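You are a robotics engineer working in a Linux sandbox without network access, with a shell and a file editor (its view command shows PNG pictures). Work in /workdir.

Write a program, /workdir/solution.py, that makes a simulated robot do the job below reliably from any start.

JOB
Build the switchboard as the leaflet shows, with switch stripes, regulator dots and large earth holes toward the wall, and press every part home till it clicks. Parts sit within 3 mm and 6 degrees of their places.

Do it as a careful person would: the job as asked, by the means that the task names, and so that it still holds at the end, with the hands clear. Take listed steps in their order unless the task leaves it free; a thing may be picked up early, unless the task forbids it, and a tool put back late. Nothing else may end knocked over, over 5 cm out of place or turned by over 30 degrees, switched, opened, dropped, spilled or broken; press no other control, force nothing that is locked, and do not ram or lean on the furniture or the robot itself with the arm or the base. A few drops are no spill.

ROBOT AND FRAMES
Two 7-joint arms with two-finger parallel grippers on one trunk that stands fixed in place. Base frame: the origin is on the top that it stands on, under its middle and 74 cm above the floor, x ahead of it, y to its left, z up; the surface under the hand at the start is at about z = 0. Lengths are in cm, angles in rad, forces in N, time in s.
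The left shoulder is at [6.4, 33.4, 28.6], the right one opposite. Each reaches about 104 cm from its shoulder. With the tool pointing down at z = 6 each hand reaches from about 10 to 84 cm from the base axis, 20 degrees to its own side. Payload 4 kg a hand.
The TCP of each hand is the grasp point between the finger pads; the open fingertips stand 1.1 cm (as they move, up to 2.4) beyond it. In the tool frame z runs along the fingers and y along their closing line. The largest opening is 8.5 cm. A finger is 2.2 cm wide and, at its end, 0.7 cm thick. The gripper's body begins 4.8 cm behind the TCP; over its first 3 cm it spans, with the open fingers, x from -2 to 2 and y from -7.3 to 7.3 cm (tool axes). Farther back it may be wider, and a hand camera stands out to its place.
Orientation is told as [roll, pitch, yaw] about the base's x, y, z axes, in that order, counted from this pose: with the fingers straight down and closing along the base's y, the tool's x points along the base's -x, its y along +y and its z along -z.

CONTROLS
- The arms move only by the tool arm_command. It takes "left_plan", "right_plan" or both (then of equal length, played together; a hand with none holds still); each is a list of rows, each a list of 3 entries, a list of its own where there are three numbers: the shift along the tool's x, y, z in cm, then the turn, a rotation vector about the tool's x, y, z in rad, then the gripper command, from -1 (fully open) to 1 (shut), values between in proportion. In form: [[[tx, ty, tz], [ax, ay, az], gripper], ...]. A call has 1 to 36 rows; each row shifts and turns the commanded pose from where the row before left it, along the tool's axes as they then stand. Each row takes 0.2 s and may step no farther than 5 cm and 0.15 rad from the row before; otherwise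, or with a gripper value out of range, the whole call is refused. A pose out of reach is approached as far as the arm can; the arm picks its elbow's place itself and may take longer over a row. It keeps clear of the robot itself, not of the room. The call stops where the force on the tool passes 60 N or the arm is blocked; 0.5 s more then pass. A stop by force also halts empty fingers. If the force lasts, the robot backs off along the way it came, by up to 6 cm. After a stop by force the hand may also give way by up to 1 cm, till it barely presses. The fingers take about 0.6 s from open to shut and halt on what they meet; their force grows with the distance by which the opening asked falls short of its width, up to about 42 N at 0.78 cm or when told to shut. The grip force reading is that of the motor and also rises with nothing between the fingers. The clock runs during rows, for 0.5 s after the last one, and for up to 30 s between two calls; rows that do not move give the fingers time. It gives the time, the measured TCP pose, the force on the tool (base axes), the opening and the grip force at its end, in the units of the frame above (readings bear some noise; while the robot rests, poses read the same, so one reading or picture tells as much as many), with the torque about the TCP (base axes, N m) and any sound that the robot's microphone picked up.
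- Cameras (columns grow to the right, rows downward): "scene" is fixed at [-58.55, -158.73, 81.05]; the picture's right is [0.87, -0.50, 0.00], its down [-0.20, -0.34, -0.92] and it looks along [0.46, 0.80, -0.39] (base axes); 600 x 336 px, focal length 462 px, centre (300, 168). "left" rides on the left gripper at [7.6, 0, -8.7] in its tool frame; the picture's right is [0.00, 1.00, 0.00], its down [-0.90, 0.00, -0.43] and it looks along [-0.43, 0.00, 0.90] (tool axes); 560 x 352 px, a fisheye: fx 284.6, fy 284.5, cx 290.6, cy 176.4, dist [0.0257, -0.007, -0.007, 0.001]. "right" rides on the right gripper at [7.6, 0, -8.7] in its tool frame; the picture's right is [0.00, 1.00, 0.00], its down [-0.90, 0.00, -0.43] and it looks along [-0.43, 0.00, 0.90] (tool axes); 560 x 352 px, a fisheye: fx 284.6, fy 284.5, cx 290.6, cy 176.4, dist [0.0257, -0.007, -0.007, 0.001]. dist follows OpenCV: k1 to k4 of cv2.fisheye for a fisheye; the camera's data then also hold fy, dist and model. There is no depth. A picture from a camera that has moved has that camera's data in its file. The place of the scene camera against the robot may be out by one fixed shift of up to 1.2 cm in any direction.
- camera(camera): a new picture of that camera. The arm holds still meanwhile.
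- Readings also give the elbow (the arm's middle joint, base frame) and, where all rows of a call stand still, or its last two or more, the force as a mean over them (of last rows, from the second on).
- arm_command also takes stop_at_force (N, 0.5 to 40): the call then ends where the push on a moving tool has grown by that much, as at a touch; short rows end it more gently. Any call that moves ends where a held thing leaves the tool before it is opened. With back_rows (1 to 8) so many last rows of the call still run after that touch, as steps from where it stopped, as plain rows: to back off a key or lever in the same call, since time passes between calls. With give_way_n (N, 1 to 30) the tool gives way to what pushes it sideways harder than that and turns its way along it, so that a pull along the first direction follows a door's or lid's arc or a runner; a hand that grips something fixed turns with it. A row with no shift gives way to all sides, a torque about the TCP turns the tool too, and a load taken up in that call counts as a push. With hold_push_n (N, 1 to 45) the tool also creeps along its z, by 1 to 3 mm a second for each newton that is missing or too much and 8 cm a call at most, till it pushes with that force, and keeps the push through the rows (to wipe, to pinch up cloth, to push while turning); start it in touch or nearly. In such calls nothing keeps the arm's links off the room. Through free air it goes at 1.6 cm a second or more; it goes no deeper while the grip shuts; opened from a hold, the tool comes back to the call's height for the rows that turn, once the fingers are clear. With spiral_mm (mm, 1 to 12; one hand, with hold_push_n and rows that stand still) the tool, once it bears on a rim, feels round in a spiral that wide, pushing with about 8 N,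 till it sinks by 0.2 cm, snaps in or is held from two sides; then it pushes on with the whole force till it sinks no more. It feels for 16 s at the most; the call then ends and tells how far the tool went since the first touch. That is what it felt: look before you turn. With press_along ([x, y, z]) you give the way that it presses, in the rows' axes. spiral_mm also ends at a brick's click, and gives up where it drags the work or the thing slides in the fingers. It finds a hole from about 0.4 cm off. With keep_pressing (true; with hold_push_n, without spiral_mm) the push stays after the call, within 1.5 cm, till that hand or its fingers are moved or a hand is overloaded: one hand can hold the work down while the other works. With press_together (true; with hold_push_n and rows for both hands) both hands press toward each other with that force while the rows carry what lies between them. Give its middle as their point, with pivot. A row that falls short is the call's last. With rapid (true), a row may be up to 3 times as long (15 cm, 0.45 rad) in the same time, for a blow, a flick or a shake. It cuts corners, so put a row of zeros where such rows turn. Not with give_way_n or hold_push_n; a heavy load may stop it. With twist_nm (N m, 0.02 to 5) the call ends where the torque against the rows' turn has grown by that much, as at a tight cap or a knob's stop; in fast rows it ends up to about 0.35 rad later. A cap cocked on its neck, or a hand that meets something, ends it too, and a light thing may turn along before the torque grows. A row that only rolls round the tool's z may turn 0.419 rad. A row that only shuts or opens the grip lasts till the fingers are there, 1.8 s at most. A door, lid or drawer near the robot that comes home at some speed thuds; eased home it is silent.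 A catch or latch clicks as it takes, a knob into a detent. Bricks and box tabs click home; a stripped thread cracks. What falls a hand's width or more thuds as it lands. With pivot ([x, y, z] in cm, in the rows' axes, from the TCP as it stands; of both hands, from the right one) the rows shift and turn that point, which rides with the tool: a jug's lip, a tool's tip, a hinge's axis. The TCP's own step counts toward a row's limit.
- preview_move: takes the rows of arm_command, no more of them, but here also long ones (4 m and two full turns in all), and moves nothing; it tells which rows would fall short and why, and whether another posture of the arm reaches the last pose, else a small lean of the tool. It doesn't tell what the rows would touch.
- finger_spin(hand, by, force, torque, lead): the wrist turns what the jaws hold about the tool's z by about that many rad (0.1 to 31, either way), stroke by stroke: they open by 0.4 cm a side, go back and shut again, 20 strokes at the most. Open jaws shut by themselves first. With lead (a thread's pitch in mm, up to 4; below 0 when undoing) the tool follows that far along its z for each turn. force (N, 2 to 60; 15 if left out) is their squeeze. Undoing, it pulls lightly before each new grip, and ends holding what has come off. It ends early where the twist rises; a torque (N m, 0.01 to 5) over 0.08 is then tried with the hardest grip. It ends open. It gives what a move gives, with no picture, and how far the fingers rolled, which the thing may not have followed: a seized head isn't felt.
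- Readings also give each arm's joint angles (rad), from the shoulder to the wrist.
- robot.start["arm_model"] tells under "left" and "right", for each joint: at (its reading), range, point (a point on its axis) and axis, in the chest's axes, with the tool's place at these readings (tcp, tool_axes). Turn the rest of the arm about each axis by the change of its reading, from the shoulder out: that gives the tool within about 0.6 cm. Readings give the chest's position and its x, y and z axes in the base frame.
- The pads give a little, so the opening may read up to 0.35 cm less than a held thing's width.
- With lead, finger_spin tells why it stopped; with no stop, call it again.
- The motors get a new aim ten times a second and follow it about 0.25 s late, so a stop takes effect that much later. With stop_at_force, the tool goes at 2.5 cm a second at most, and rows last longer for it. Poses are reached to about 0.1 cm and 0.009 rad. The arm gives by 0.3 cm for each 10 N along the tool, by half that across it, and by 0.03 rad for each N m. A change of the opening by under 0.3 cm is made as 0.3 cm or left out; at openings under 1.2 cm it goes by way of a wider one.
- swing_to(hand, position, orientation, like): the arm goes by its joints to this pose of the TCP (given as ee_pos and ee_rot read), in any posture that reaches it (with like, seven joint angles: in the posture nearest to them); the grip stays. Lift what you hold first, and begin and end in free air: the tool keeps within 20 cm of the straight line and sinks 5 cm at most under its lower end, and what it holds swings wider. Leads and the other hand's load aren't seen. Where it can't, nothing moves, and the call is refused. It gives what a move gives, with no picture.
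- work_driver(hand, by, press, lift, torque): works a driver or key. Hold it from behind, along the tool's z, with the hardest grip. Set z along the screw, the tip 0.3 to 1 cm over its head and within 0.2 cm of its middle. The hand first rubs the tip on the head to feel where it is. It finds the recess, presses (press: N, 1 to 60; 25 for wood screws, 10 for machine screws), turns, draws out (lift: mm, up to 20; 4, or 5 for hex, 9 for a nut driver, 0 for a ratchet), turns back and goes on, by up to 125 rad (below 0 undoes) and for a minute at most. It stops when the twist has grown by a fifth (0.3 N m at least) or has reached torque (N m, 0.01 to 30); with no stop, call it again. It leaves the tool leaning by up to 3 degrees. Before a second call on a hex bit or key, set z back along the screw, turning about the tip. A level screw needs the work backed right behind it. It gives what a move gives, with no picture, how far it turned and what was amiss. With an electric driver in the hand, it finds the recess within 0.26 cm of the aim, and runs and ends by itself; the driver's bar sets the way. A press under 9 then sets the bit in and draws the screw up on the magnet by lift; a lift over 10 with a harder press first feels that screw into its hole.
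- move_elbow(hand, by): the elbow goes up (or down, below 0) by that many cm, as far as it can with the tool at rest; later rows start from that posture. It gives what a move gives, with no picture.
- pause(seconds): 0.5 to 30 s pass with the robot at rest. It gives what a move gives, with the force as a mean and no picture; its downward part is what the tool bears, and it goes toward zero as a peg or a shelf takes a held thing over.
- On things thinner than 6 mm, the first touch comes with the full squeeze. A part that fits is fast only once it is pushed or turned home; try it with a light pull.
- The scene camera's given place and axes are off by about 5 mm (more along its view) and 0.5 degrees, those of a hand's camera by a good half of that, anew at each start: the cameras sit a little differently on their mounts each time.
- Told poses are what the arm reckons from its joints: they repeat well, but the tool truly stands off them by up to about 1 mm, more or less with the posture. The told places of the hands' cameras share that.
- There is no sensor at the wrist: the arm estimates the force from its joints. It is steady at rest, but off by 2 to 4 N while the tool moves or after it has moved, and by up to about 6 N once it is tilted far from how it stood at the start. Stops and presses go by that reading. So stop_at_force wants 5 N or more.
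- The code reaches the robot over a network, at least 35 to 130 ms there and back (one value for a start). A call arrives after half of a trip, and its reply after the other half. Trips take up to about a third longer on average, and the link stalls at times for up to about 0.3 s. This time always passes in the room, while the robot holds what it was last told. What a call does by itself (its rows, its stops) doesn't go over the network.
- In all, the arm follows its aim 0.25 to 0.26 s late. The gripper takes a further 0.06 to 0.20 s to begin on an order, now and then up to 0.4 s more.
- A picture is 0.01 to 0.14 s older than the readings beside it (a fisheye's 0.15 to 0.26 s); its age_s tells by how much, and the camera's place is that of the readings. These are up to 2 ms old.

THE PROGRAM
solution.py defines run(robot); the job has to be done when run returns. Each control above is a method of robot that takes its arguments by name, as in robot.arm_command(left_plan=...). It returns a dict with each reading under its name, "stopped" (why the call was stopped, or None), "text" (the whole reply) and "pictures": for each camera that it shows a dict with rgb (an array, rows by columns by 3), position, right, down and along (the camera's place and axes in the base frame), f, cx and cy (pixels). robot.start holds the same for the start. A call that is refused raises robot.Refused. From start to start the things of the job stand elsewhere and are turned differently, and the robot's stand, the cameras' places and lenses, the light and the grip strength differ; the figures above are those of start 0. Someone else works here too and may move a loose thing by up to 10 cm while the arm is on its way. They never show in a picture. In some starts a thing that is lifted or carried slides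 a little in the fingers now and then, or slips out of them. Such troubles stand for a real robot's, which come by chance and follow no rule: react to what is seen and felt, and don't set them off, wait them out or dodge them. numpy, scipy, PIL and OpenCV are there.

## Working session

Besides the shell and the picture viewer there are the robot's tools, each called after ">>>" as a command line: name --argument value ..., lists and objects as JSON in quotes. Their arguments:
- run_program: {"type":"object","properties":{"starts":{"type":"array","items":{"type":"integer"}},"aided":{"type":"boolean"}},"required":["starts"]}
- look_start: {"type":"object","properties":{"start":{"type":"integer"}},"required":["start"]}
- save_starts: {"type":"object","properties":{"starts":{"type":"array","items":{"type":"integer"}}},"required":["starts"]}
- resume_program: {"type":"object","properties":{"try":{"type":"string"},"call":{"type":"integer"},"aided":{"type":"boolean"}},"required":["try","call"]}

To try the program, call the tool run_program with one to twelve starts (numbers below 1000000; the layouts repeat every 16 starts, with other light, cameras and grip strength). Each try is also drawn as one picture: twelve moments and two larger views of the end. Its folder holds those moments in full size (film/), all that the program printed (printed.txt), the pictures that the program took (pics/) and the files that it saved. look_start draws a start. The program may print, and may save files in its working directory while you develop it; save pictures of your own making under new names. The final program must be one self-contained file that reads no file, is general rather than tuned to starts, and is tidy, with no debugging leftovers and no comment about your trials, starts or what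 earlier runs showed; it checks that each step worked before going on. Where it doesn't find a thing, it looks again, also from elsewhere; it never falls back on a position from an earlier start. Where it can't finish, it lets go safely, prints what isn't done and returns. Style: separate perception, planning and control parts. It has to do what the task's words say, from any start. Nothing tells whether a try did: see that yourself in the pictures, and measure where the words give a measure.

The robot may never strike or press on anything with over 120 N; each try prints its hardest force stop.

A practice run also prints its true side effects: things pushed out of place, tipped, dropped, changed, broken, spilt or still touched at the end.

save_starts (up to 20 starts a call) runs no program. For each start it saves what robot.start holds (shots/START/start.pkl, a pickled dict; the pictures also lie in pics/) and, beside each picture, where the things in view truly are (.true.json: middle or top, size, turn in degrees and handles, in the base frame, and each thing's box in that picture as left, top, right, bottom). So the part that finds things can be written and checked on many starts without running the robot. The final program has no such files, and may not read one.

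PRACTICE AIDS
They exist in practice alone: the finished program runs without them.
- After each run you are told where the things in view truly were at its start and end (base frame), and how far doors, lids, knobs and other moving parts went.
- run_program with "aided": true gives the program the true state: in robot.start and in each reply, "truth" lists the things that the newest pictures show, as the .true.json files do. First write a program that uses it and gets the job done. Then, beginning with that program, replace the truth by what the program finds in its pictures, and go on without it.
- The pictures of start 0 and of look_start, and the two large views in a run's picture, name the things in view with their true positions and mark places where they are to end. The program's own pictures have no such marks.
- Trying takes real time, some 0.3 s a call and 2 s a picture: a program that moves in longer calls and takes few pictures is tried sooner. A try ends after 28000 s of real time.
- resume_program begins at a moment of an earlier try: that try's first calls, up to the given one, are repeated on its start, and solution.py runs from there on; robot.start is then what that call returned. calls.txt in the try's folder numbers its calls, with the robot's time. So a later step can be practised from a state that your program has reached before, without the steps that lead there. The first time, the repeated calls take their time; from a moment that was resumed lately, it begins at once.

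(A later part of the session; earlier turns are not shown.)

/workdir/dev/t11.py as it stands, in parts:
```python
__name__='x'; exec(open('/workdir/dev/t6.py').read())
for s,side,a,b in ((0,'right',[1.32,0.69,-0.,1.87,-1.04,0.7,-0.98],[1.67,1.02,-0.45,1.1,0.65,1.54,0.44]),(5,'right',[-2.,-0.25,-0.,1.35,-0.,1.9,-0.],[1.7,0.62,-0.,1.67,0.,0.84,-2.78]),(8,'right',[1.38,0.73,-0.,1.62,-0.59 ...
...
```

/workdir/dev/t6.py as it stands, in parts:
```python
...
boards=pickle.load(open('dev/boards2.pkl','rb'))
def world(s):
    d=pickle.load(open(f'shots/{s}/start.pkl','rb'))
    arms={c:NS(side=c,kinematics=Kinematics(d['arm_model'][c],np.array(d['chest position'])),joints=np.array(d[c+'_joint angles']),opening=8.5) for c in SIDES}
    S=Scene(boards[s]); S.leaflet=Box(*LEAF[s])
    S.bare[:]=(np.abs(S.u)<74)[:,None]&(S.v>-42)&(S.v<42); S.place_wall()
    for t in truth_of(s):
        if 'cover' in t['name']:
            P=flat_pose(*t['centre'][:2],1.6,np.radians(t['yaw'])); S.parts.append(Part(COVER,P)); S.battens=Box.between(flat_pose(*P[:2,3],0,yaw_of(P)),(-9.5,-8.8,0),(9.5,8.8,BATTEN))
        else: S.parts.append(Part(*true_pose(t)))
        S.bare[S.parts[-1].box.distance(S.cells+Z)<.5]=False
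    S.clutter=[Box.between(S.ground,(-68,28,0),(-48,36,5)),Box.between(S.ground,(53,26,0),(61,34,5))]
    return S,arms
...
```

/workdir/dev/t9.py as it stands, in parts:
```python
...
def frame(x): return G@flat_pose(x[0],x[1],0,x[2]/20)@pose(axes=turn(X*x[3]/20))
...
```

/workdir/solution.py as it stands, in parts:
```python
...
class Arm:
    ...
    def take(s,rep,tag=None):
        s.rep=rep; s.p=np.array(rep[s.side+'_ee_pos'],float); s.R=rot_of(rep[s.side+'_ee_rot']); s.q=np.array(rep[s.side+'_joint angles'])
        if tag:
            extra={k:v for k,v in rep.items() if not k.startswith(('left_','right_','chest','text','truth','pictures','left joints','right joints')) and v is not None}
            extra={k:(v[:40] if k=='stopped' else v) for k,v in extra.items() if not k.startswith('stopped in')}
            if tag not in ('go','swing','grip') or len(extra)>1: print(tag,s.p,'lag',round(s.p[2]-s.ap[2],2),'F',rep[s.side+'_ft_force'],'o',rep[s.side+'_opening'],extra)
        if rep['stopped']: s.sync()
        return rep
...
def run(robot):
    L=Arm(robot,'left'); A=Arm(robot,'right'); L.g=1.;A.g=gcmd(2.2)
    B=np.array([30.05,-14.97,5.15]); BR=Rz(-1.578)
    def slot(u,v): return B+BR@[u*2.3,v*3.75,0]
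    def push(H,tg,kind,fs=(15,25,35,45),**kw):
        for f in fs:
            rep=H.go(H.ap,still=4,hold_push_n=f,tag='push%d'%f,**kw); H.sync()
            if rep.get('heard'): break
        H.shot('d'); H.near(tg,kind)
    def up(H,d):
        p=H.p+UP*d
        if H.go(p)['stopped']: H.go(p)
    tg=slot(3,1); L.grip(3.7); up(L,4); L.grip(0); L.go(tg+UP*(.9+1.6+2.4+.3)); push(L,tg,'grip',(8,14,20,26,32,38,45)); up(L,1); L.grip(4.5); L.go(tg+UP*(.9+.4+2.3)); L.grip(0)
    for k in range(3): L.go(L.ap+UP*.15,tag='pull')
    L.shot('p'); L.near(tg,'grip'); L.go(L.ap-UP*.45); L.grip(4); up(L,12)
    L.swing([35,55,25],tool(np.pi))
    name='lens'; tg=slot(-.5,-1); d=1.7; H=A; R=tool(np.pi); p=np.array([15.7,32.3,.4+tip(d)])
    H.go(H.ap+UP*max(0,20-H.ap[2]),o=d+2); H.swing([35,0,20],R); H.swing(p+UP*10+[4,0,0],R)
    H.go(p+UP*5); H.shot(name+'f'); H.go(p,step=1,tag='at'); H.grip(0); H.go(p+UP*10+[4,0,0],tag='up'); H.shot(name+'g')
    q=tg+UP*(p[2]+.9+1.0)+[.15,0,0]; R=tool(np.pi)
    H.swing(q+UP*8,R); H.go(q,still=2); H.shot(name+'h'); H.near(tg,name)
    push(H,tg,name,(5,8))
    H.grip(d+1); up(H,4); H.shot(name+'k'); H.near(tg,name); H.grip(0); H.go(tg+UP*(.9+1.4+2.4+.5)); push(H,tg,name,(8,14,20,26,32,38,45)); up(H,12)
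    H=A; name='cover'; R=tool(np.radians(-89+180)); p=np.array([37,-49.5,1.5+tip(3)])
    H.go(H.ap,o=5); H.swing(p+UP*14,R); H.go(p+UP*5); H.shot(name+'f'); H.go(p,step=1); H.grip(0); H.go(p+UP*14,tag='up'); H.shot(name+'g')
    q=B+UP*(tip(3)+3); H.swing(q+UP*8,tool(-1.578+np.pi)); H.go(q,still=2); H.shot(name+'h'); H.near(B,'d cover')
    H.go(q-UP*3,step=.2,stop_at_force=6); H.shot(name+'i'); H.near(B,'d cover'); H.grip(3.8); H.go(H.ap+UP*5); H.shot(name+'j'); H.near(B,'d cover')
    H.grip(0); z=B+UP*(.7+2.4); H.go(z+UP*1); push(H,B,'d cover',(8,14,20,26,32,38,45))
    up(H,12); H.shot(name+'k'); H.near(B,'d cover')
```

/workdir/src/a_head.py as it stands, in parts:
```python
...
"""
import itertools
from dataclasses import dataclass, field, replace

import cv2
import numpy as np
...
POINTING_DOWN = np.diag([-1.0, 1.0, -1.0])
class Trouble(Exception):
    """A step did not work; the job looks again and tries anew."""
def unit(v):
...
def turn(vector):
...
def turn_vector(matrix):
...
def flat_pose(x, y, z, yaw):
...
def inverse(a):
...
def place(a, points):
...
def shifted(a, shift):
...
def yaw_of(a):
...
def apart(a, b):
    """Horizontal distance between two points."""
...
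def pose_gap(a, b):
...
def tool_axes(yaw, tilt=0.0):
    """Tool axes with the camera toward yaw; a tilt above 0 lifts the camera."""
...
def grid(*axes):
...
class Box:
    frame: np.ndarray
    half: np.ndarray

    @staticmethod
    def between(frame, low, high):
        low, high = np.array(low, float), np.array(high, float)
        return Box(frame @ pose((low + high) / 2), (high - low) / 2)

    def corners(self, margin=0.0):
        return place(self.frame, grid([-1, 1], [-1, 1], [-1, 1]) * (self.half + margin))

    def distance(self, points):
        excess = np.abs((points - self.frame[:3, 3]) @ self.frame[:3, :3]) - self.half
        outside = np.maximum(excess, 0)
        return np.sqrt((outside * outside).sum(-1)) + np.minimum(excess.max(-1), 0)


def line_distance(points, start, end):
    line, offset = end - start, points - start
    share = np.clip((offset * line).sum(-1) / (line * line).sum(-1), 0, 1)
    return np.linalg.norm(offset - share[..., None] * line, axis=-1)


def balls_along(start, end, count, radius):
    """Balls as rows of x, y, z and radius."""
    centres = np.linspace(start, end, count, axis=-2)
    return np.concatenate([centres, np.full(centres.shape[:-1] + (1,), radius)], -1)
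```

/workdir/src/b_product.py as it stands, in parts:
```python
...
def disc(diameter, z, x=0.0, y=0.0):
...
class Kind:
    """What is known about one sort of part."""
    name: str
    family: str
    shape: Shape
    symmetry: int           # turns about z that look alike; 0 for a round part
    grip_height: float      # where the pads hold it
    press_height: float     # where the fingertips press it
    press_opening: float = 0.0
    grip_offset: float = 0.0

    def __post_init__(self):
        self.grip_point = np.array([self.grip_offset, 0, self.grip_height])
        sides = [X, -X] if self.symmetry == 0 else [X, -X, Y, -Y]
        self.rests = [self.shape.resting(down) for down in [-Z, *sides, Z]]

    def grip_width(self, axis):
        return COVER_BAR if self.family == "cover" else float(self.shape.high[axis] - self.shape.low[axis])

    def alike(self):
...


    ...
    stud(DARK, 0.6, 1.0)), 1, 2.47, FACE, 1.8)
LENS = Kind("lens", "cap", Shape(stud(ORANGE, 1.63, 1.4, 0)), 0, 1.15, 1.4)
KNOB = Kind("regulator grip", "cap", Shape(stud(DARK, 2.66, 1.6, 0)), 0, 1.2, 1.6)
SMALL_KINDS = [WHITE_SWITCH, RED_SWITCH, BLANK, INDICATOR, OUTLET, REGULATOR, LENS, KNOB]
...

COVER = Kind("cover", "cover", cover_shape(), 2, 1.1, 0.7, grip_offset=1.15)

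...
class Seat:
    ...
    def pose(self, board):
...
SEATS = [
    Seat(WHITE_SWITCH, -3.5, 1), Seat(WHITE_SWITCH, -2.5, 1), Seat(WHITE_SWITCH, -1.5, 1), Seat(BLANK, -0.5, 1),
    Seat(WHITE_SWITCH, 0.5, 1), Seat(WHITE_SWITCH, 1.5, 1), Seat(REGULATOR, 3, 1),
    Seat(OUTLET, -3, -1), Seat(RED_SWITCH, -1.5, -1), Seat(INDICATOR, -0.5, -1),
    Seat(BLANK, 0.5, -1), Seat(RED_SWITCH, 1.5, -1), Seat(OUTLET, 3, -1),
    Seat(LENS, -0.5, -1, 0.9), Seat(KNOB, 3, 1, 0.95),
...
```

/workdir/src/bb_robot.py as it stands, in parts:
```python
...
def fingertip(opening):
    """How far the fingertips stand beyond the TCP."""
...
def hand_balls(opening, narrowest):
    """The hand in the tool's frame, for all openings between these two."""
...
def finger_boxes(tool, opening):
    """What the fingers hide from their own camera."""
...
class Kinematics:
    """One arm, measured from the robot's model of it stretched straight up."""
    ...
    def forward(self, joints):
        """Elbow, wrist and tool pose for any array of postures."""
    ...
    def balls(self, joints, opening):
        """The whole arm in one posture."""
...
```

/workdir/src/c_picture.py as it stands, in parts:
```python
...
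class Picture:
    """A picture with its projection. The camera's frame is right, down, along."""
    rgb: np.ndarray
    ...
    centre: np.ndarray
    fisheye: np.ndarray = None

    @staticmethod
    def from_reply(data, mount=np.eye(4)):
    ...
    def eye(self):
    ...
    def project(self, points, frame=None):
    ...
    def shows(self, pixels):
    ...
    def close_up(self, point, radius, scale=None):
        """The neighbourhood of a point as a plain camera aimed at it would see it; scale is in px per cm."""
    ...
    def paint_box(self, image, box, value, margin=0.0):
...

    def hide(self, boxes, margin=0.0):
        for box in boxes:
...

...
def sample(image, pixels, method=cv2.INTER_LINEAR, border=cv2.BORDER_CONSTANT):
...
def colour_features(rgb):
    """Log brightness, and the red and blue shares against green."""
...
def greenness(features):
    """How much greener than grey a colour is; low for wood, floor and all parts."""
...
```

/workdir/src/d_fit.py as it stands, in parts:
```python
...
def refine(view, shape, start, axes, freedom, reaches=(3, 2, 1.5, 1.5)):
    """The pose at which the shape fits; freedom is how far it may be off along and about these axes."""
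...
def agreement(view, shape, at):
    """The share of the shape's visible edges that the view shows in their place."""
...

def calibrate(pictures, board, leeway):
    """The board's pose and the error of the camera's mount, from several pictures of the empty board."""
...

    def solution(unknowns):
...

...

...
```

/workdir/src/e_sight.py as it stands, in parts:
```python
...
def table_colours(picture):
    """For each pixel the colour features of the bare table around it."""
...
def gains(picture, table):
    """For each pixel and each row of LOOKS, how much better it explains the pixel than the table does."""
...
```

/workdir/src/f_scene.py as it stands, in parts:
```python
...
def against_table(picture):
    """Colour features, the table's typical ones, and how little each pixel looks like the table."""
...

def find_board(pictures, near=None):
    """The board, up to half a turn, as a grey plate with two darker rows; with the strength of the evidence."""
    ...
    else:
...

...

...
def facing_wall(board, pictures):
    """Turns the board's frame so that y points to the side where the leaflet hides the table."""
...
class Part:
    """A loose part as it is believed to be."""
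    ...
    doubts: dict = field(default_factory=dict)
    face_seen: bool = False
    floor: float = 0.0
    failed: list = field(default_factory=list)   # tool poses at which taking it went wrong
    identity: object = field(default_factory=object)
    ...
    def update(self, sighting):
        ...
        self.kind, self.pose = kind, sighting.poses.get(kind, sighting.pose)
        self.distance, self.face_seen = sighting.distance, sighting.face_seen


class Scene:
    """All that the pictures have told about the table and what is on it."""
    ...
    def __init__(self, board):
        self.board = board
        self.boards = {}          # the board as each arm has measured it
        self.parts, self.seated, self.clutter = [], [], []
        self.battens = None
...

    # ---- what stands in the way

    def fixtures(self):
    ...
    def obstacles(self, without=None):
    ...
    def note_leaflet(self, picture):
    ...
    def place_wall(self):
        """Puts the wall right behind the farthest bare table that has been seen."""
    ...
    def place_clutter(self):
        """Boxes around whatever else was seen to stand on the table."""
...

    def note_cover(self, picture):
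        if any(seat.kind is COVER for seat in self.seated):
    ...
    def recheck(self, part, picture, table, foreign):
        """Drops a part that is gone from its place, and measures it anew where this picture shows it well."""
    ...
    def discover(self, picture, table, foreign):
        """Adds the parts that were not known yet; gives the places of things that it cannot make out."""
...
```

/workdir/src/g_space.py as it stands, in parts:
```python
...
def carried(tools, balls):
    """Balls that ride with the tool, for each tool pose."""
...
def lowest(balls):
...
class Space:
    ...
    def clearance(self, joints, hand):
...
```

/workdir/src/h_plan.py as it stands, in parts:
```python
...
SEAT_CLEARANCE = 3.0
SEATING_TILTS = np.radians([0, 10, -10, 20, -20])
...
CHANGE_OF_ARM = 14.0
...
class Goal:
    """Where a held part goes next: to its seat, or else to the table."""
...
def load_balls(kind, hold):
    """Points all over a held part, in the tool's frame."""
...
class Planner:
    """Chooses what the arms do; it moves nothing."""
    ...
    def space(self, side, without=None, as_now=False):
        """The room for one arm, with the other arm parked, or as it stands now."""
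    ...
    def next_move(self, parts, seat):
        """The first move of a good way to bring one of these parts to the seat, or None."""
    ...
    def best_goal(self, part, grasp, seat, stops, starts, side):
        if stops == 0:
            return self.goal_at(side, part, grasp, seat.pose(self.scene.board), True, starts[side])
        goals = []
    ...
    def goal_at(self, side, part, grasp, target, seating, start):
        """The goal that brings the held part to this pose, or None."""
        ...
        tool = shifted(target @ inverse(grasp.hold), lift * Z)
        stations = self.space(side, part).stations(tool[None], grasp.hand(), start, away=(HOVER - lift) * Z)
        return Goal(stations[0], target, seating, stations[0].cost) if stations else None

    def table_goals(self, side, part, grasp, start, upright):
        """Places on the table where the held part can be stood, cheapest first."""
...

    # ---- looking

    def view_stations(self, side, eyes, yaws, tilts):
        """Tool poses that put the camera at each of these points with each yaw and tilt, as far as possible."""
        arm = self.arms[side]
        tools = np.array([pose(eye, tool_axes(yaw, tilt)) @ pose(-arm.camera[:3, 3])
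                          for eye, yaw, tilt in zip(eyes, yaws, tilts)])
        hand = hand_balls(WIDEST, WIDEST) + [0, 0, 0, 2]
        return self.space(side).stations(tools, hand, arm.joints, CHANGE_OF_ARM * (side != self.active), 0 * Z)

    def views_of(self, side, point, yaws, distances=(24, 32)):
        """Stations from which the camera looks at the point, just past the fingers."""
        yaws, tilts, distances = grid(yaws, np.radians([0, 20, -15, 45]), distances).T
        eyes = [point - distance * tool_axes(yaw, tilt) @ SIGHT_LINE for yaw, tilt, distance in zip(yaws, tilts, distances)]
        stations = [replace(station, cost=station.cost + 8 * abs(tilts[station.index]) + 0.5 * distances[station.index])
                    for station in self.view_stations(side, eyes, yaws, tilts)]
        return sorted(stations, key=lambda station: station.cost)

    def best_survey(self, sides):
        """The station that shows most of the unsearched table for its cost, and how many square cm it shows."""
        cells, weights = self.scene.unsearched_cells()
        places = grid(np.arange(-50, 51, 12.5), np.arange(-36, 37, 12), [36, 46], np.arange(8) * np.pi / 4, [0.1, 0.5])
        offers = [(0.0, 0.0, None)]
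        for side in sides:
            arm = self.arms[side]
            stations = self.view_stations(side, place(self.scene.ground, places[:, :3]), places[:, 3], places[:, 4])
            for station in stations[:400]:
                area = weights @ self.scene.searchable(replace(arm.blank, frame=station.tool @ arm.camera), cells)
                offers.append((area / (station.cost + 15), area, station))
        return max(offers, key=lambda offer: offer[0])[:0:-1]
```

```bash
cd /workdir; python - <<'EOF'
p='/workdir/src/c_picture.py'; s=open(p).read()
s=s.replace("    fisheye: np.ndarray = None\n","    fisheye: np.ndarray = None\n    robot: tuple = ()     # balls that stand for the robot's body\n")
s=s.replace('''    def hide(self, boxes''','''    def paint_ball(self, image, ball, value):
        offset = ball[:3] - self.eye
        distance = np.linalg.norm(offset)
        if distance > ball[3] and offset @ self.frame[:3, 2] > -0.1 * distance:
            side = unit(np.cross(offset, [0.31, 0.57, 0.76]))
            rim = disc(2 * ball[3], 0)[:, :2] @ [side, np.cross(side, offset / distance)]
            cv2.fillConvexPoly(image, cv2.convexHull(self.project(ball[:3] + rim).round().astype(np.int32)), value)

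    def hide(self, boxes''')
open(p,'w').write(s)

p='/workdir/src/f_scene.py'; s=open(p).read()
s=s.replace("    face_seen: bool = False\n    floor","    face_seen: bool = False\n    age: int = 99         # pictures taken since it was last measured from close by\n    floor")
s=s.replace('''        self.distance, self.face_seen = sighting.distance, sighting.face_seen
''','''        self.distance, self.face_seen = sighting.distance, sighting.face_seen
        self.age = 0 if sighting.distance < 35 else 99
''')
a=s.index("    # ---- looking"); b=s.index("    def note_cover")
s=s[:a]+'''    # ---- looking

    def search_again(self, centre, spread):
        distance = np.linalg.norm((self.cells - centre)[..., :2], axis=-1)
        on_table = (np.abs(self.u) < 60)[:, None] & (np.abs(self.v) < 36)
        self.unsearched = np.maximum(self.unsearched, on_table / (1 + (distance / spread) ** 2))

    def unsearched_cells(self):
        """Some cells where a part might still lie, and the square cm that each stands for."""
        cells, weights = self.cells[::5, ::5].reshape(-1, 3), self.unsearched[::5, ::5].ravel()
        free = np.min([box.distance(cells + 0.5 * Z) for box in [self.leaflet, *self.fixtures()]], 0) > 1.5
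        return cells[free & (weights > 0)], weights[free & (weights > 0)] * (5 * self.STEP) ** 2

    @staticmethod
    def searchable(picture, cells):
        """Whether a part on each cell would show whole and large enough in the picture."""
        offset = picture.eye - cells
        near = (np.linalg.norm(offset, axis=-1) < 53) & (unit(offset)[..., 2] > 0.6)
        pixels = picture.project(cells)
        return near & np.all([picture.shows(pixels + shift) for shift in grid([-13, 13], [-13, 13])], 0)

    def note_from_afar(self, picture):
        green = (against_table(picture)[2] < 0.5).astype(np.uint8)
        self.bare_from_afar |= sample(green, picture.project(self.cells), cv2.INTER_NEAREST) > 0
        self.place_wall()
        self.note_leaflet(picture)

    def note(self, picture):
        """Brings the table's map and the loose parts up to date with a hand camera's picture."""
        table = table_colours(picture)
        foreign = cv2.GaussianBlur(gains(picture, table).max(-1), (0, 0), 1) > 2
        for part in self.parts:
            part.age += 1
        self.note_cover(picture)
        small = [part for part in self.parts if part.kind is not COVER]
        for part in sorted(small, key=lambda part: np.linalg.norm(part.centre - picture.eye)):
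            self.recheck(part, picture, table, foreign)
        unexplained = self.discover(picture, table, foreign)
        self.note_table(picture, foreign)
        for point in unexplained:
            if sum(apart(point, other) < 2 for other in self.puzzles) < 3:
                near = np.linalg.norm((self.cells - point)[..., :2], axis=-1) < 3
                self.unsearched[near] = 1
        self.puzzles += unexplained

    def note_table(self, picture, foreign):
        def on_cells(image):
            return sample(image.astype(np.uint8), pixels, cv2.INTER_NEAREST) > 0

        pixels, clear = picture.project(self.cells), self.masked(picture, [self.leaflet, *self.fixtures()])
        green = greenness(colour_features(cv2.GaussianBlur(picture.rgb, (0, 0), 1))) > 0.09
        self.bare |= on_cells(green & ~foreign & (clear.usable > 0)) & (unit(picture.eye - self.cells)[..., 2] > 0.35)
        searched = self.searchable(clear, self.cells)
        self.covered += searched & on_cells(foreign & (self.without(picture).usable > 0))
        self.unsearched *= np.where(searched, 0, np.where(self.searchable(picture, self.cells), 0.5, 1))
        self.place_wall()
        self.place_clutter()

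    @staticmethod
    def masked(picture, boxes, keep=None):
        """The picture with the robot and these boxes masked, but where the box to keep stands before them."""
        layers = [(box.distance(picture.eye), picture.paint_box, (box, 0, 0.4 if box.half.max() > 5 else 0.2))
                  for box in boxes + MAST_BOXES]
        layers += [(np.linalg.norm(ball[:3] - picture.eye) - ball[3] / 2, picture.paint_ball, (ball, 0))
                   for ball in picture.robot]
        if keep is not None:
            behind = [layer for layer in layers if not layer_hides(layer, keep, picture.eye)]
        mask = np.ones_like(picture.usable)
        return replace(picture, usable=picture.usable & mask)

'''+s[b:]
# painter's order by a real line-of-sight test
a=s.index("    @staticmethod\n    def masked"); b=s.index("    def note_cover")
s=s[:a]+'''    @staticmethod
    def masked(picture, boxes, keep=None):
        """The picture with the robot and these boxes masked, but where the box to keep stands before them."""
        def paint(boxes, balls):
            for box in boxes:
                picture.paint_box(mask, box, 0, 0.4 if box.half.max() > 5 else 0.2)
            for ball in balls:
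                picture.paint_ball(mask, ball, 0)

        mask, boxes = np.ones_like(picture.usable), boxes + MAST_BOXES
        paint(boxes, picture.robot)
        if keep is not None:
            picture.paint_box(mask, keep, 1, 0.2)
            sight = np.linspace(keep.corners(), picture.eye, 40).reshape(-1, 3)
            paint([box for box in boxes if box.distance(sight).min() < 0],
                  [ball for ball in picture.robot if np.linalg.norm(sight - ball[:3], axis=1).min() < ball[3] - 0.5])
        return replace(picture, usable=picture.usable & mask)

    def without(self, picture, keep=None):
        """The picture with all known things masked, but for the part to keep."""
        boxes = [box for box in self.obstacles(keep) if not any(box is other for other in [self.wall, *self.clutter])]
        return self.masked(picture, boxes, keep and keep.box)

'''+s[b:]
s=s.replace("self.parts, self.seated, self.clutter = [], [], []","self.parts, self.seated, self.clutter, self.puzzles = [], [], [], []")
open(p,'w').write(s)

p='/workdir/src/h_plan.py'; s=open(p).read()
s=s.replace("return self.goal_at(side, part, grasp, seat.pose(self.scene.board), True, starts[side])","return self.goal_at(side, part, grasp, seat.pose(self.scene.boards[side]), True, starts[side])")
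s=s.replace('''        stations = self.space(side, part).stations(tool[None], grasp.hand(), start, away=(HOVER - lift) * Z)
        return Goal(stations[0], target, seating, stations[0].cost) if stations else None
''','''        space = self.space(side, part)
        stations = space.stations(tool[None], grasp.hand(), start, away=(HOVER - lift) * Z)
        if stations and (seating or space.gap(load_balls(part.kind, target)) > 0.8):
            return Goal(stations[0], target, seating, stations[0].cost)
        return None
''')
s=s.replace('''    # ---- looking
''','''    def press_station(self, seat):
        """The station from which the fingertips press the part home, and their pose once it is home."""
        kind, offers = seat.kind, []
        beside = sum(np.sign(other.column - seat.column) for other in self.scene.seated if other.row == seat.row
                     and abs(other.column - seat.column) < 1.6) * (kind.family == "narrow")
        quarters = [0, 2] if kind.family == "narrow" else range(4)
        yaws, tilts = grid(np.array(quarters) * np.pi / 2, SEATING_TILTS).T
        for side, arm in self.arms.items():
            at = seat.pose(self.scene.boards[side])
            point = place(at, (-0.15 * beside, 0, kind.press_height))
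            tools = np.array([pose(point, tool_axes(yaw_of(at) + yaw, tilt))
                              @ pose((1.1 * np.sign(tilt), 0, -fingertip(kind.press_opening)))
                              for yaw, tilt in zip(yaws, tilts)])
            extra = 150 * np.abs(tilts) + 3 * CHANGE_OF_ARM * (side != self.active)
            stations = self.space(side).stations(shifted(tools, SEAT_CLEARANCE * Z), hand_balls(WIDEST, 0), arm.joints,
                                                 extra, (HOVER - SEAT_CLEARANCE) * Z)
            offers += [(station, tools[station.index]) for station in stations]
        if not offers:
            raise Trouble(f"no hand can press the {kind.name}")
        return min(offers, key=lambda offer: offer[0].cost)

    # ---- looking
''')
open(p,'w').write(s)
p='/workdir/dev/t6.py'; s=open(p).read()
s=s.replace("S=Scene(boards[s]);","S=Scene(boards[s]); S.boards={c:S.board for c in SIDES};"); open(p,'w').write(s)
EOF
cat >> src/d_fit.py <<'EOF'


def measure_hold(picture, tool, kind, hold):
    """The part's pose in the tool's frame as the picture shows it between the fingers, and how well it fits."""
    shape, radius = kind.shape, float(np.linalg.norm(kind.shape.high - kind.shape.centre)) + 1.5
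    view = picture.close_up(place(tool @ hold, shape.centre), min(radius, 11))
    coarse = picture.close_up(place(tool @ hold, shape.centre), min(radius, 11), 9)
    freedom = [0.6, 0.08, 0.5, 0.015, 0.15, 0.015]
    fits = []
    for shift, pitch in [(0, 0), (0.5, 0), (-0.5, 0), (0, 0.25), (0, -0.25)]:
        at = tool @ pose(shift * X + Z, turn(pitch * Y)) @ pose(-Z) @ hold
        at = refine(view, shape, refine(coarse, shape, at, tool[:3, :3], freedom, (4, 3, 2)), tool[:3, :3], freedom)
        fits.append((agreement(view, shape, at), inverse(tool) @ at))
        if fits[-1][0] > 0.8:
            break
    return max(fits, key=lambda fit: fit[0])[::-1]


def measure_seated(picture, kind, home):
    """How the part stands against its place, as a pose in that place's frame, and how well it fits."""
    view = picture.close_up(place(home, kind.shape.centre), 16 if kind is COVER else 5)
    at = refine(view, kind.shape, home, home[:3, :3], [0.2, 0.2, 0.3, 0.02, 0.02, 0.03], (4, 3, 2, 1.5))
    return inverse(home) @ at, agreement(view, kind.shape, at)
EOF
cat > src/i_arm.py <<'EOF'


# ======================================================================================
# Control
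# ======================================================================================

class Arm:
    """Moves one arm and keeps its readings. Rows count from the aim, which is the commanded pose."""

    def __init__(self, robot, side):
        self.robot, self.side = robot, side
        self.kinematics = Kinematics(robot.start["arm_model"][side], np.array(robot.start["chest position"]))
        self.mount = np.eye(4)
        self.sounds = []
        self.read(robot.start)
        self.aim, self.asked_opening = self.tool, WIDEST
        self.blank = self.picture(robot.start)
        self.camera = inverse(self.tool) @ self.blank.frame

    def read(self, reply):
        side = self.side
        axes = Rotation.from_euler("xyz", reply[side + "_ee_rot"]).as_matrix() @ POINTING_DOWN
        self.tool, self.joints = pose(reply[side + "_ee_pos"], axes), np.array(reply[side + "_joint angles"])
        self.opening, self.push = reply[side + "_opening"], reply[side + "_ft_force"][2]
        self.sounds += re.findall("snap|pop", str(reply.get("heard")))

    def call(self, control, goal, **arguments):
        """Runs a control that moves toward the goal; tells whether it ran to its end."""
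        try:
            reply = control(**arguments)
        except self.robot.Refused as refusal:
            raise Trouble(f"the {self.side} arm refused a move: {refusal}") from refusal
        self.read(reply)
        short = any("out of reach" in key for key in reply)
        self.aim = self.tool if short or reply["stopped"] else goal
        if short and pose_gap(self.tool, goal)[0] > 0.3:
            raise Trouble(f"the {self.side} arm fell short of its aim")
        return not reply["stopped"]

    def line(self, goal, step=4.0, **options):
        """Goes straight to the goal; tells whether nothing stopped it."""
        start, axes = self.aim, self.aim[:3, :3]
        shift, spin = goal[:3, 3] - start[:3, 3], turn_vector(axes.T @ goal[:3, :3])
        count = int(np.clip(np.ceil(max(np.linalg.norm(shift) / step, np.linalg.norm(spin) / 0.12)), 1, 36))
        command, rows = float(np.clip(1 - 2 * self.asked_opening / WIDEST, -1, 1)), []
        for _ in range(count):
            rows.append([(axes.T @ shift / count).tolist(), (spin / count).tolist(), command])
            axes = axes @ turn(spin / count)
        done = self.call(self.robot.arm_command, goal, **{self.side + "_plan": rows}, **options)
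        if not done and np.linalg.norm(shift) > 0.1:
            way = unit(shift) * (unit(shift) @ (self.tool - start)[:3, 3])
            self.aim = pose(start[:3, 3] + way, goal[:3, :3] if np.linalg.norm(spin) < 0.01 else self.tool[:3, :3])
        return done

    def feel(self, goal, force, step=0.4):
        """Goes slowly to the goal; tells whether it got there without meeting this force."""
        return self.line(goal, step, stop_at_force=force)

    def back_off(self, goal):
        """Goes straight to the goal, though the fingers report on the way that they are empty now."""
        if not self.line(goal) and not self.line(goal):
            raise Trouble(f"the {self.side} hand is caught")

    def grip(self, opening):
        if opening != self.asked_opening:
            self.asked_opening = opening
            self.line(self.aim)

    def swing(self, joints, tool=None):
        tool = self.kinematics.forward(joints)[2] if tool is None else tool
        with warnings.catch_warnings(action="ignore"):
            angles = Rotation.from_matrix(tool[:3, :3] @ POINTING_DOWN).as_euler("xyz")
        return self.call(self.robot.swing_to, tool, hand=self.side, position=tool[:3, 3].tolist(),
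                         orientation=angles.tolist(), like=joints.tolist())

    def ease(self):
        """Takes the aim up to where the tool is, so that it no longer pushes."""
        lag = self.tool[2, 3] - self.aim[2, 3]
        if lag > 0.15:
            self.line(shifted(self.aim, (lag - 0.08) * Z))

    def clicked(self):
        return self.sounds[-1:] == ["snap"]

    def picture(self, reply):
        picture = Picture.from_reply(reply["pictures"][self.side], self.mount)
        picture.hide(finger_boxes(self.tool, self.opening), 0.12)
        return picture

    def look(self):
        self.read(self.robot.pause(seconds=0.5))
        return self.picture(self.robot.camera(camera=self.side))
EOF
cat > src/j_job.py <<'EOF'


# ======================================================================================
# The job
# ======================================================================================

HARDEST_PRESS = 52.0


class Job:
    def __init__(self, robot):
        self.arms = {side: Arm(robot, side) for side in SIDES}
        self.overview = Picture.from_reply(robot.start["pictures"]["scene"])
        self.scene = self.planner = None
        self.load = None    # (part, grasp) while the active arm holds something

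    @property
    def arm(self):
        return self.arms[self.planner.active]

    def build(self):
        self.find_bearings()
        for side in sorted(SIDES, key=lambda side: -apart(self.arms[side].kinematics.shoulder, self.scene.board[:3, 3])):
            self.retry(self.measure_board, side)
            self.retry(self.survey, [side], 250)
        self.retry(self.survey, SIDES, 40)
        for seat in SEATS:
            self.retry(self.fill, seat, attempts=10)

    def retry(self, step, *arguments, attempts=3):
        for attempt in range(attempts):
            try:
                return step(*arguments)
            except Trouble as trouble:
                if attempt == attempts - 1:
                    raise
                print(f"Trying again, since {trouble}.")
                self.get_clear()

    def finish(self):
        """Lets go of what is held, and takes both hands away."""
        if self.planner is not None and self.planner.active is not None:
            self.get_clear()
            for side in SIDES:
                self.park(side)

    # ---- getting about

    def follow(self, arm, goal, hand, tool=None):
        route = self.planner.route(arm.side, goal, hand, self.load is not None)
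        for joints in route:
            done = arm.swing(joints, tool if joints is route[-1] else None)
            self.check_load()
            if not done:
                raise Trouble(f"the {arm.side} arm was stopped on its way")

    def park(self, side):
        arm, goal = self.arms[side], self.planner.parked[side]
        if np.abs(arm.joints - goal).max() > 0.1:
            self.follow(arm, goal, hand_balls(arm.opening, arm.opening))

    def travel(self, station, opening=None):
        """Brings the station's arm to hover there, with the other arm out of the way."""
        self.park(next(side for side in SIDES if side != station.side))
        self.planner.active = station.side
        arm = self.arm
        if opening is not None:
            arm.grip(opening)
        hand = hand_balls(arm.opening, arm.opening)
        if self.load is not None:
            hand = np.concatenate([hand, load_balls(self.load[0].kind, self.load[1].hold)])
        distance, angle = pose_gap(arm.aim, station.hover)
        if distance < 2.5 and angle < 0.3 and np.abs(arm.joints - station.joints).max() < 0.5:
            arm.back_off(station.hover)
            self.check_load()
        else:
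            self.follow(arm, station.joints, hand, station.hover)

    def check_load(self):
        if self.load is not None and self.arm.opening < self.load[1].width - 0.6:
            part, self.load = self.load[0], None
            self.scene.search_again(self.arm.tool[:3, 3], 10)
            raise Trouble(f"the {part.kind.name} slipped out of the fingers")

    def get_clear(self):
        """After trouble: lifts the hand and sets down what it holds."""
        if self.planner.active is None:
            return
        arm = self.arm
        if self.load is None and arm.asked_opening < arm.opening - 0.5:
            arm.grip(arm.opening + 0.8)
        arm.back_off(shifted(arm.aim, max(0.0, 9.0 - arm.aim[2, 3]) * Z))
        if self.load is not None:
            self.deliver(self.planner.any_goal(arm.side, *self.load), None)

    # ---- looking

    def take_picture(self):
        picture = self.arm.look()
        picture.robot = np.concatenate([MAST_BALLS, *[
            arm.kinematics.balls(arm.joints, arm.opening)[:20 if arm is self.arm else None] for arm in self.arms.values()]])
        return picture

    def look_from(self, station):
        self.travel(station, WIDEST)
        picture = self.take_picture()
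        self.scene.note_leaflet(picture)
        self.scene.note(picture)
        return picture

    def find_bearings(self):
        """Finds the board, the leaflet and the wall, from higher up if the first pictures do not show them."""
        pictures = [self.overview] + [arm.blank for arm in self.arms.values()]
        for attempt in range(4):
            board, strength = find_board(pictures)
            if strength > 1.0:
                break
            for arm in self.arms.values():
                arm.line(shifted(arm.aim, (12 if attempt == 0 else 0) * Z))
                arm.line(arm.aim @ flat_pose(0, 0, 0, -1.3 * np.sign(arm.joints[6]) * arm.kinematics.signs[6]))
                pictures.append(arm.look())
        else:
            raise Trouble("the board is not to be seen")
        self.scene = Scene(find_board(pictures, facing_wall(board, pictures))[0])
        for picture in pictures:
            self.scene.note_from_afar(picture)
        for picture in pictures[1:]:
            self.scene.note_cover(picture)
        self.planner = Planner(self.scene, self.arms)

    def measure_board(self, side):
        """Looks at the empty board from all round; that gives its place and the camera's own error."""
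        scene, arm, pictures = self.scene, self.arms[side], []
        headings = list(yaw_of(scene.board) + np.arange(4) * np.pi / 2)
        while headings:
            views = [self.planner.views_of(side, scene.board[:3, 3], [yaw]) or
                     self.planner.views_of(side, scene.board[:3, 3], [yaw - 0.6, yaw + 0.6], (28, 40)) for yaw in headings]
            best = int(np.argmin([stations[0].cost if stations else np.inf for stations in views]))
            headings.pop(best)
            if views[best]:
                self.travel(views[best][0], WIDEST)
                pictures.append(self.take_picture())
        if len(pictures) < 2:
            raise Trouble(f"the {side} hand cannot look at the board")
        board, correction, fit = calibrate(pictures, find_board(pictures, scene.board)[0], 1.0)
        if fit < 0.75:
            raise Trouble("the board's edges are not clear")
        scene.board = scene.boards[side] = board
        arm.mount = arm.mount @ correction
        for picture in pictures:
            picture.frame = picture.frame @ correction
            scene.note_leaflet(picture)
        for picture in pictures:
            scene.note(picture)

    def survey(self, sides, least_area):
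        """Looks over the table as long as a view shows this many square cm that are unsearched."""
        for _ in range(12):
            station, area = self.planner.best_survey(sides)
            if area < least_area:
                break
            self.look_from(station)

    def look_closely(self, part, yaws):
        views = [station for side in SIDES for station in self.planner.views_of(side, part.centre, yaws, (20, 26))]
        if views:
            self.look_from(min(views, key=lambda station: station.cost))

    def parts_for(self, seat):
        """The loose parts of the seat's kind; searches for one if none is known."""
        scene, inspected = self.scene, []
        for rounds_left in (2, 1, 0):
            for _ in range(25):
                parts = [part for part in scene.parts if part.kind is seat.kind]
                if parts:
                    return sorted(parts, key=lambda part: (part.pose[2, 2] < 0.9, apart(part.centre, self.arm.tool[:3, 3])))
                doubtful = [part for part in scene.parts if seat.kind in part.doubts and part not in inspected]
                surplus = [part for part in doubtful if scene.spare(part.kind) > 0]
                station, area = self.planner.best_survey(SIDES)
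                if surplus or (doubtful and area < 3):
                    part = min(surplus or doubtful, key=lambda part: part.doubts[seat.kind])
                    inspected.append(part)
                    self.look_closely(part, np.arctan2(*part.pose[1::-1, 2]) + np.linspace(-0.8, 0.8, 5))
                elif area >= 3:
                    self.look_from(station)
                else:
                    break
            scene.search_again(scene.board[:3, 3], 40)
        raise Trouble(f"no {seat.kind.name} is to be found")

    # ---- working

    def fill(self, seat):
        for _ in range(6):
            move = self.approach(seat)
            self.take(move)
            if self.deliver(move.goal, seat):
                self.press(seat)
                return
        raise Trouble(f"the {seat.kind.name} does not come to stand upright")

    def approach(self, seat):
        """Hovers over a part for the seat, which has just been measured; gives the move for it."""
        move = None
        for _ in range(8):
            parts, visited = self.parts_for(seat), move
            move = visited and visited.part in parts and self.planner.next_move([visited.part], seat)
            move = move or self.planner.next_move(parts, seat)
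            if not move:
                raise Trouble(f"no hand can take a {seat.kind.name}")
            part = move.part
            if visited and visited.part is part and part.age > 1:
                self.look_closely(part, np.random.uniform(0, 2 * np.pi) + np.arange(3) * 2.1)
                move = None
                continue
            distance, angle = pose_gap(self.arms[move.pick.side].tool, move.pick.hover)
            self.reach(move)
            if part.age <= 1 and visited and distance < 2.5 and angle < 0.3:
                return move
            self.scene.note(self.take_picture())
        raise Trouble(f"the {seat.kind.name} cannot be made out")

    def reach(self, move):
        try:
            self.travel(move.pick, move.grasp.opening)
        except Trouble:
            move.part.failed.append(move.pick.tool)
            raise

    def take(self, move):
        arm, part, grasp = self.arm, move.part, move.grasp
        part.failed.append(move.pick.tool)
        part.age = 99
        if not arm.feel(move.pick.tool, 10, 0.6):
            arm.back_off(move.pick.hover)
            raise Trouble(f"the fingers met something at the {part.kind.name}")
        arm.grip(0)
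        if abs(arm.opening - grasp.width) > 0.45:
            arm.grip(grasp.opening)
            arm.back_off(move.pick.hover)
            raise Trouble(f"the fingers did not get the {part.kind.name}")
        self.scene.parts.remove(part)
        self.load = part, grasp
        arm.back_off(move.pick.hover)
        self.check_load()

    def deliver(self, goal, seat):
        """Carries the load to its goal and lets go of it there; tells whether that is its seat."""
        part = self.load[0]
        for _ in range(5):
            self.travel(goal.station)
            if self.see_load() < 0.5 and goal.seating:
                raise Trouble(f"the {part.kind.name} does not show between the fingers as it should")
            arm, grasp = self.arm, self.load[1]
            exact = self.planner.goal_at(arm.side, part, grasp, goal.target, goal.seating, arm.joints)
            if exact is None:
                goal = self.planner.any_goal(arm.side, part, grasp)
            elif pose_gap(exact.station.hover, arm.tool)[1] > 0.3:
                goal = exact
            elif not goal.seating:
                self.stand(exact)
                return False
            elif self.insert(exact, seat):
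                return True
        raise Trouble(f"the {part.kind.name} does not go into its place")

    def see_load(self):
        """Measures how the load sits between the fingers; gives the quality of the fit."""
        (part, grasp), picture, tool = self.load, self.take_picture(), self.arm.tool
        self.check_load()
        hold, fit = measure_hold(picture, tool, part.kind, grasp.hold)
        if fit >= 0.5:
            self.load = part, replace(grasp, hold=hold)
        picture.hide([part.kind.shape.box(tool @ self.load[1].hold)], 0.4)
        if part.kind is not COVER:
            self.scene.note(picture)
        return fit

    def stand(self, goal):
        arm, (part, grasp), station = self.arm, self.load, goal.station
        self.travel(station)
        for force in (6, 9):
            arm.feel(shifted(station.tool, -0.15 * Z), force, 0.5)
            self.check_load()
            if arm.tool[2, 3] < station.tool[2, 3] + 0.4:
                break
        else:
            arm.back_off(station.hover)
            raise Trouble(f"the {part.kind.name} met something on its way down")
        arm.ease()
        self.load = None
        self.scene.parts.append(Part(part.kind, goal.target, doubts=part.doubts))
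        arm.grip(grasp.opening)
        arm.back_off(station.hover)

    def insert(self, goal, seat):
        """Pushes the held part into its seat and lets go; if it does not enter, lifts it again and says so."""
        arm, (part, grasp) = self.arm, self.load
        kind, home = part.kind, goal.target @ inverse(grasp.hold)
        tips = lowest(carried(home, hand_balls(grasp.width, grasp.width))) - self.scene.board[2, 3]
        arm.sounds.clear()
        self.travel(goal.station)
        arm.line(shifted(home, (kind.sink + 0.5) * Z))
        arm.feel(shifted(home, max(0.0, 0.1 - tips) * Z), kind.entry_force, 0.25)
        self.check_load()
        if arm.tool[2, 3] - home[2, 3] > kind.sink - kind.least_entry:
            arm.back_off(goal.station.hover)
            return False
        arm.ease()
        self.load = None
        arm.grip(grasp.width + 0.8)
        arm.back_off(shifted(goal.station.hover, 0.5 * Z))
        return True

    def press(self, seat):
        """Presses the part until it clicks, and checks with a picture that it is home."""
        kind, clicked = seat.kind, self.arm.clicked()
        station, home = self.planner.press_station(seat)
        self.travel(station, kind.press_opening)
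        arm = self.arm
        arm.sounds[:] = ["snap"] * clicked
        arm.line(shifted(home, (kind.sink + 0.3) * Z))
        arm.feel(shifted(home, -0.6 * Z), 25, 0.25)
        for _ in range(12):
            if arm.clicked() or arm.push > HARDEST_PRESS or arm.tool[2, 3] > home[2, 3] + kind.sink - 0.3:
                break
            arm.line(shifted(arm.aim, -0.3 * Z))
        height = arm.tool[2, 3] - home[2, 3]
        arm.back_off(shifted(station.hover, 2 * Z))
        arm.grip(WIDEST)
        offset, fit = measure_seated(self.take_picture(), kind, seat.pose(self.scene.boards[arm.side]))
        if not arm.clicked():
            raise Trouble(f"the {kind.name} did not click home")
        self.scene.seated.append(seat)


def run(robot):
    np.random.seed(0)
    job = Job(robot)
    for step in (job.build, job.finish):
        try:
            step()
        except Trouble as trouble:
            print(f"Stopped, since {trouble}.")
    undone = [seat.kind.name for seat in SEATS if job.scene is None or seat not in job.scene.seated]
    print("Not fitted: " + ", ".join(undone) if undone else "The switchboard is built.")
EOF
python - <<'EOF'
p='/workdir/src/a_head.py'; s=open(p).read()
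s=s.replace("import itertools\n","import itertools\nimport re\nimport warnings\n"); open(p,'w').write(s)
p='/workdir/src/b_product.py'; s=open(p).read()
s=s.replace('''    grip_offset: float = 0.0
''','''    grip_offset: float = 0.0
    sink: float = 2.0       # its way down from the first touch to home
    least_entry: float = 0.55
    entry_force: float = 20.0
''')
s=s.replace('0, 1.15, 1.4)','0, 1.15, 1.4,\n            sink=0.7, least_entry=0.3, entry_force=6)').replace('0, 1.2, 1.6)','0, 1.2, 1.6,\n            sink=0.95, least_entry=0.4, entry_force=6)').replace("grip_offset=1.15)","grip_offset=1.15, sink=1.35, least_entry=0.3, entry_force=6)")
open(p,'w').write(s)
p='/workdir/src/f_scene.py'; s=open(p).read()
s=s.replace('''    # ---- what stands in the way
''','''    def spare(self, kind):
        """How many more parts of this kind seem to lie about than are still needed."""
        needed = sum(seat.kind is kind and seat not in self.seated for seat in SEATS)
        return sum(part.kind is kind for part in self.parts) - needed

    # ---- what stands in the way
''')
s=s.replace("self.boards = {}          # the board as each arm has measured it","self.boards = {side: board for side in SIDES}   # the board as each arm has measured it")
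open(p,'w').write(s)
p='/workdir/src/h_plan.py'; s=open(p).read()
s=s.replace('''    def table_goals(''','''    def any_goal(self, side, part, grasp):
        """Some place for a held part that cannot go where it was meant to."""
        start = self.arms[side].joints
        goals = self.table_goals(side, part, grasp, start, True) or self.table_goals(side, part, grasp, start, False)
        goal = goals[0] if goals else self.goal_at(side, part, grasp, part.pose, False, start)
        if goal is None:
            raise Trouble(f"there is no room to set the {part.kind.name} down")
        return goal

    def table_goals(''')
open(p,'w').write(s)
EOF
cat > dev/debug.py <<'EOF'


# ---------------- development wrapper ----------------
import pickle, time, io, os, traceback, functools
np.set_printoptions(precision=2, suppress=True, linewidth=200)
DBG = dict(t=0.0, n=0, pic=0, truth=None, job=None)
def _log(*a): print(f"{DBG['t']:6.1f} #{DBG['n']}", *a, flush=True)
def _named():
    N = {k: v for k, v in globals().items() if isinstance(v, (type, Kind)) and getattr(v, '__module__', None) == Job.__module__}
    N.update({f'seat{i}': s for i, s in enumerate(SEATS)}); return N
def dbg_dump(obj, name, robot=None):
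    ids = {id(v): k for k, v in _named().items()}
    class P(pickle.Pickler):
        def persistent_id(s, o): return 'robot' if isinstance(o, Spy) else ids.get(id(o))
    with open(name, 'wb') as f: P(f).dump(obj)
def dbg_load(name, robot=None):
    N = _named(); N['robot'] = robot
    class U(pickle.Unpickler):
        def persistent_load(s, k): return N[k]
    return U(open(name, 'rb')).load()
class Spy:
    def __init__(s, r): s.r = r; s.start = r.start; s.Refused = r.Refused
    def __getattr__(s, name):
        def f(**k):
            try: rep = getattr(s.r, name)(**k)
            except s.r.Refused as e: _log('REFUSED', name, str(e)[:300]); raise
            DBG['n'] += 1; DBG['t'] = rep.get('t', DBG['t'])
            if name == 'camera': DBG['truth'] = rep.get('truth'); DBG['raw'] = rep['pictures']
            odd = {a: str(b)[:150] for a, b in rep.items() if b is not None and not a.startswith(('left_', 'right_', 'chest', 'text', 'truth', 'pictures', 'left joints', 'right joints', 'stopped in')) and a != 't'}
            if odd and not (list(odd) == ['stopped'] and 'stop_at_force' in k and 'left the' not in odd['stopped']): _log('  ~', name, odd)
            return rep
        return f
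def _things():
    T = DBG['truth']; return [] if T is None else T['things'] if isinstance(T, dict) else T
def _near(p):
    T = _things()
    if not T: return ''
    t = min(T, key=lambda t: np.linalg.norm(np.array(t['centre']) - p)); return f"| true {t['name'][:11]} d={np.array(t['centre']) - p} yaw {t['yaw']} tilt {t['tilt']}"
def _tilt(T): return round(np.degrees(np.arctan2(T[2, 0], -T[2, 2])))
def _wrap(cls, name, after=None, before=None):
    f = getattr(cls, name) if cls else globals()[name]
    @functools.wraps(f)
    def g(*a, **k):
        if before: before(*a, **k)
        r = f(*a, **k)
        if after: after(r, *a, **k)
        return r
    setattr(cls, name, g) if cls else globals().__setitem__(name, g)
def _pic(r, job):
    DBG['pic'] += 1; a = job.arm; raw = DBG['raw'][a.side]
    dbg_dump(dict(raw=raw, mount=a.mount, tool=a.tool, opening=a.opening, robot=r.robot, truth=_things(), load=job.load, side=a.side, boards=job.scene.boards,
                  parts=job.scene.parts, seated=job.scene.seated, leaflet=job.scene.leaflet, battens=job.scene.battens), f"p{DBG['n']:04d}.pkl")
_wrap(Job, 'take_picture', _pic)
_wrap(None, 'calibrate', lambda r, P, *a: _log('calibrate', len(P), r[0][:3, 3], round(np.degrees(yaw_of(r[0])), 2), r[1][:3, 3], round(r[2], 2)))
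def _inventory(r, job, *a):
    _log('survey', len(job.scene.parts), 'parts; spare', {k.name: job.scene.spare(k) for k in SMALL_KINDS + [COVER] if job.scene.spare(k)}, 'clutter', [place(inverse(job.scene.ground), b.frame[:3, 3])[:2].round().tolist() for b in job.scene.clutter])
_wrap(Job, 'survey', _inventory)
def _fill(job, seat):
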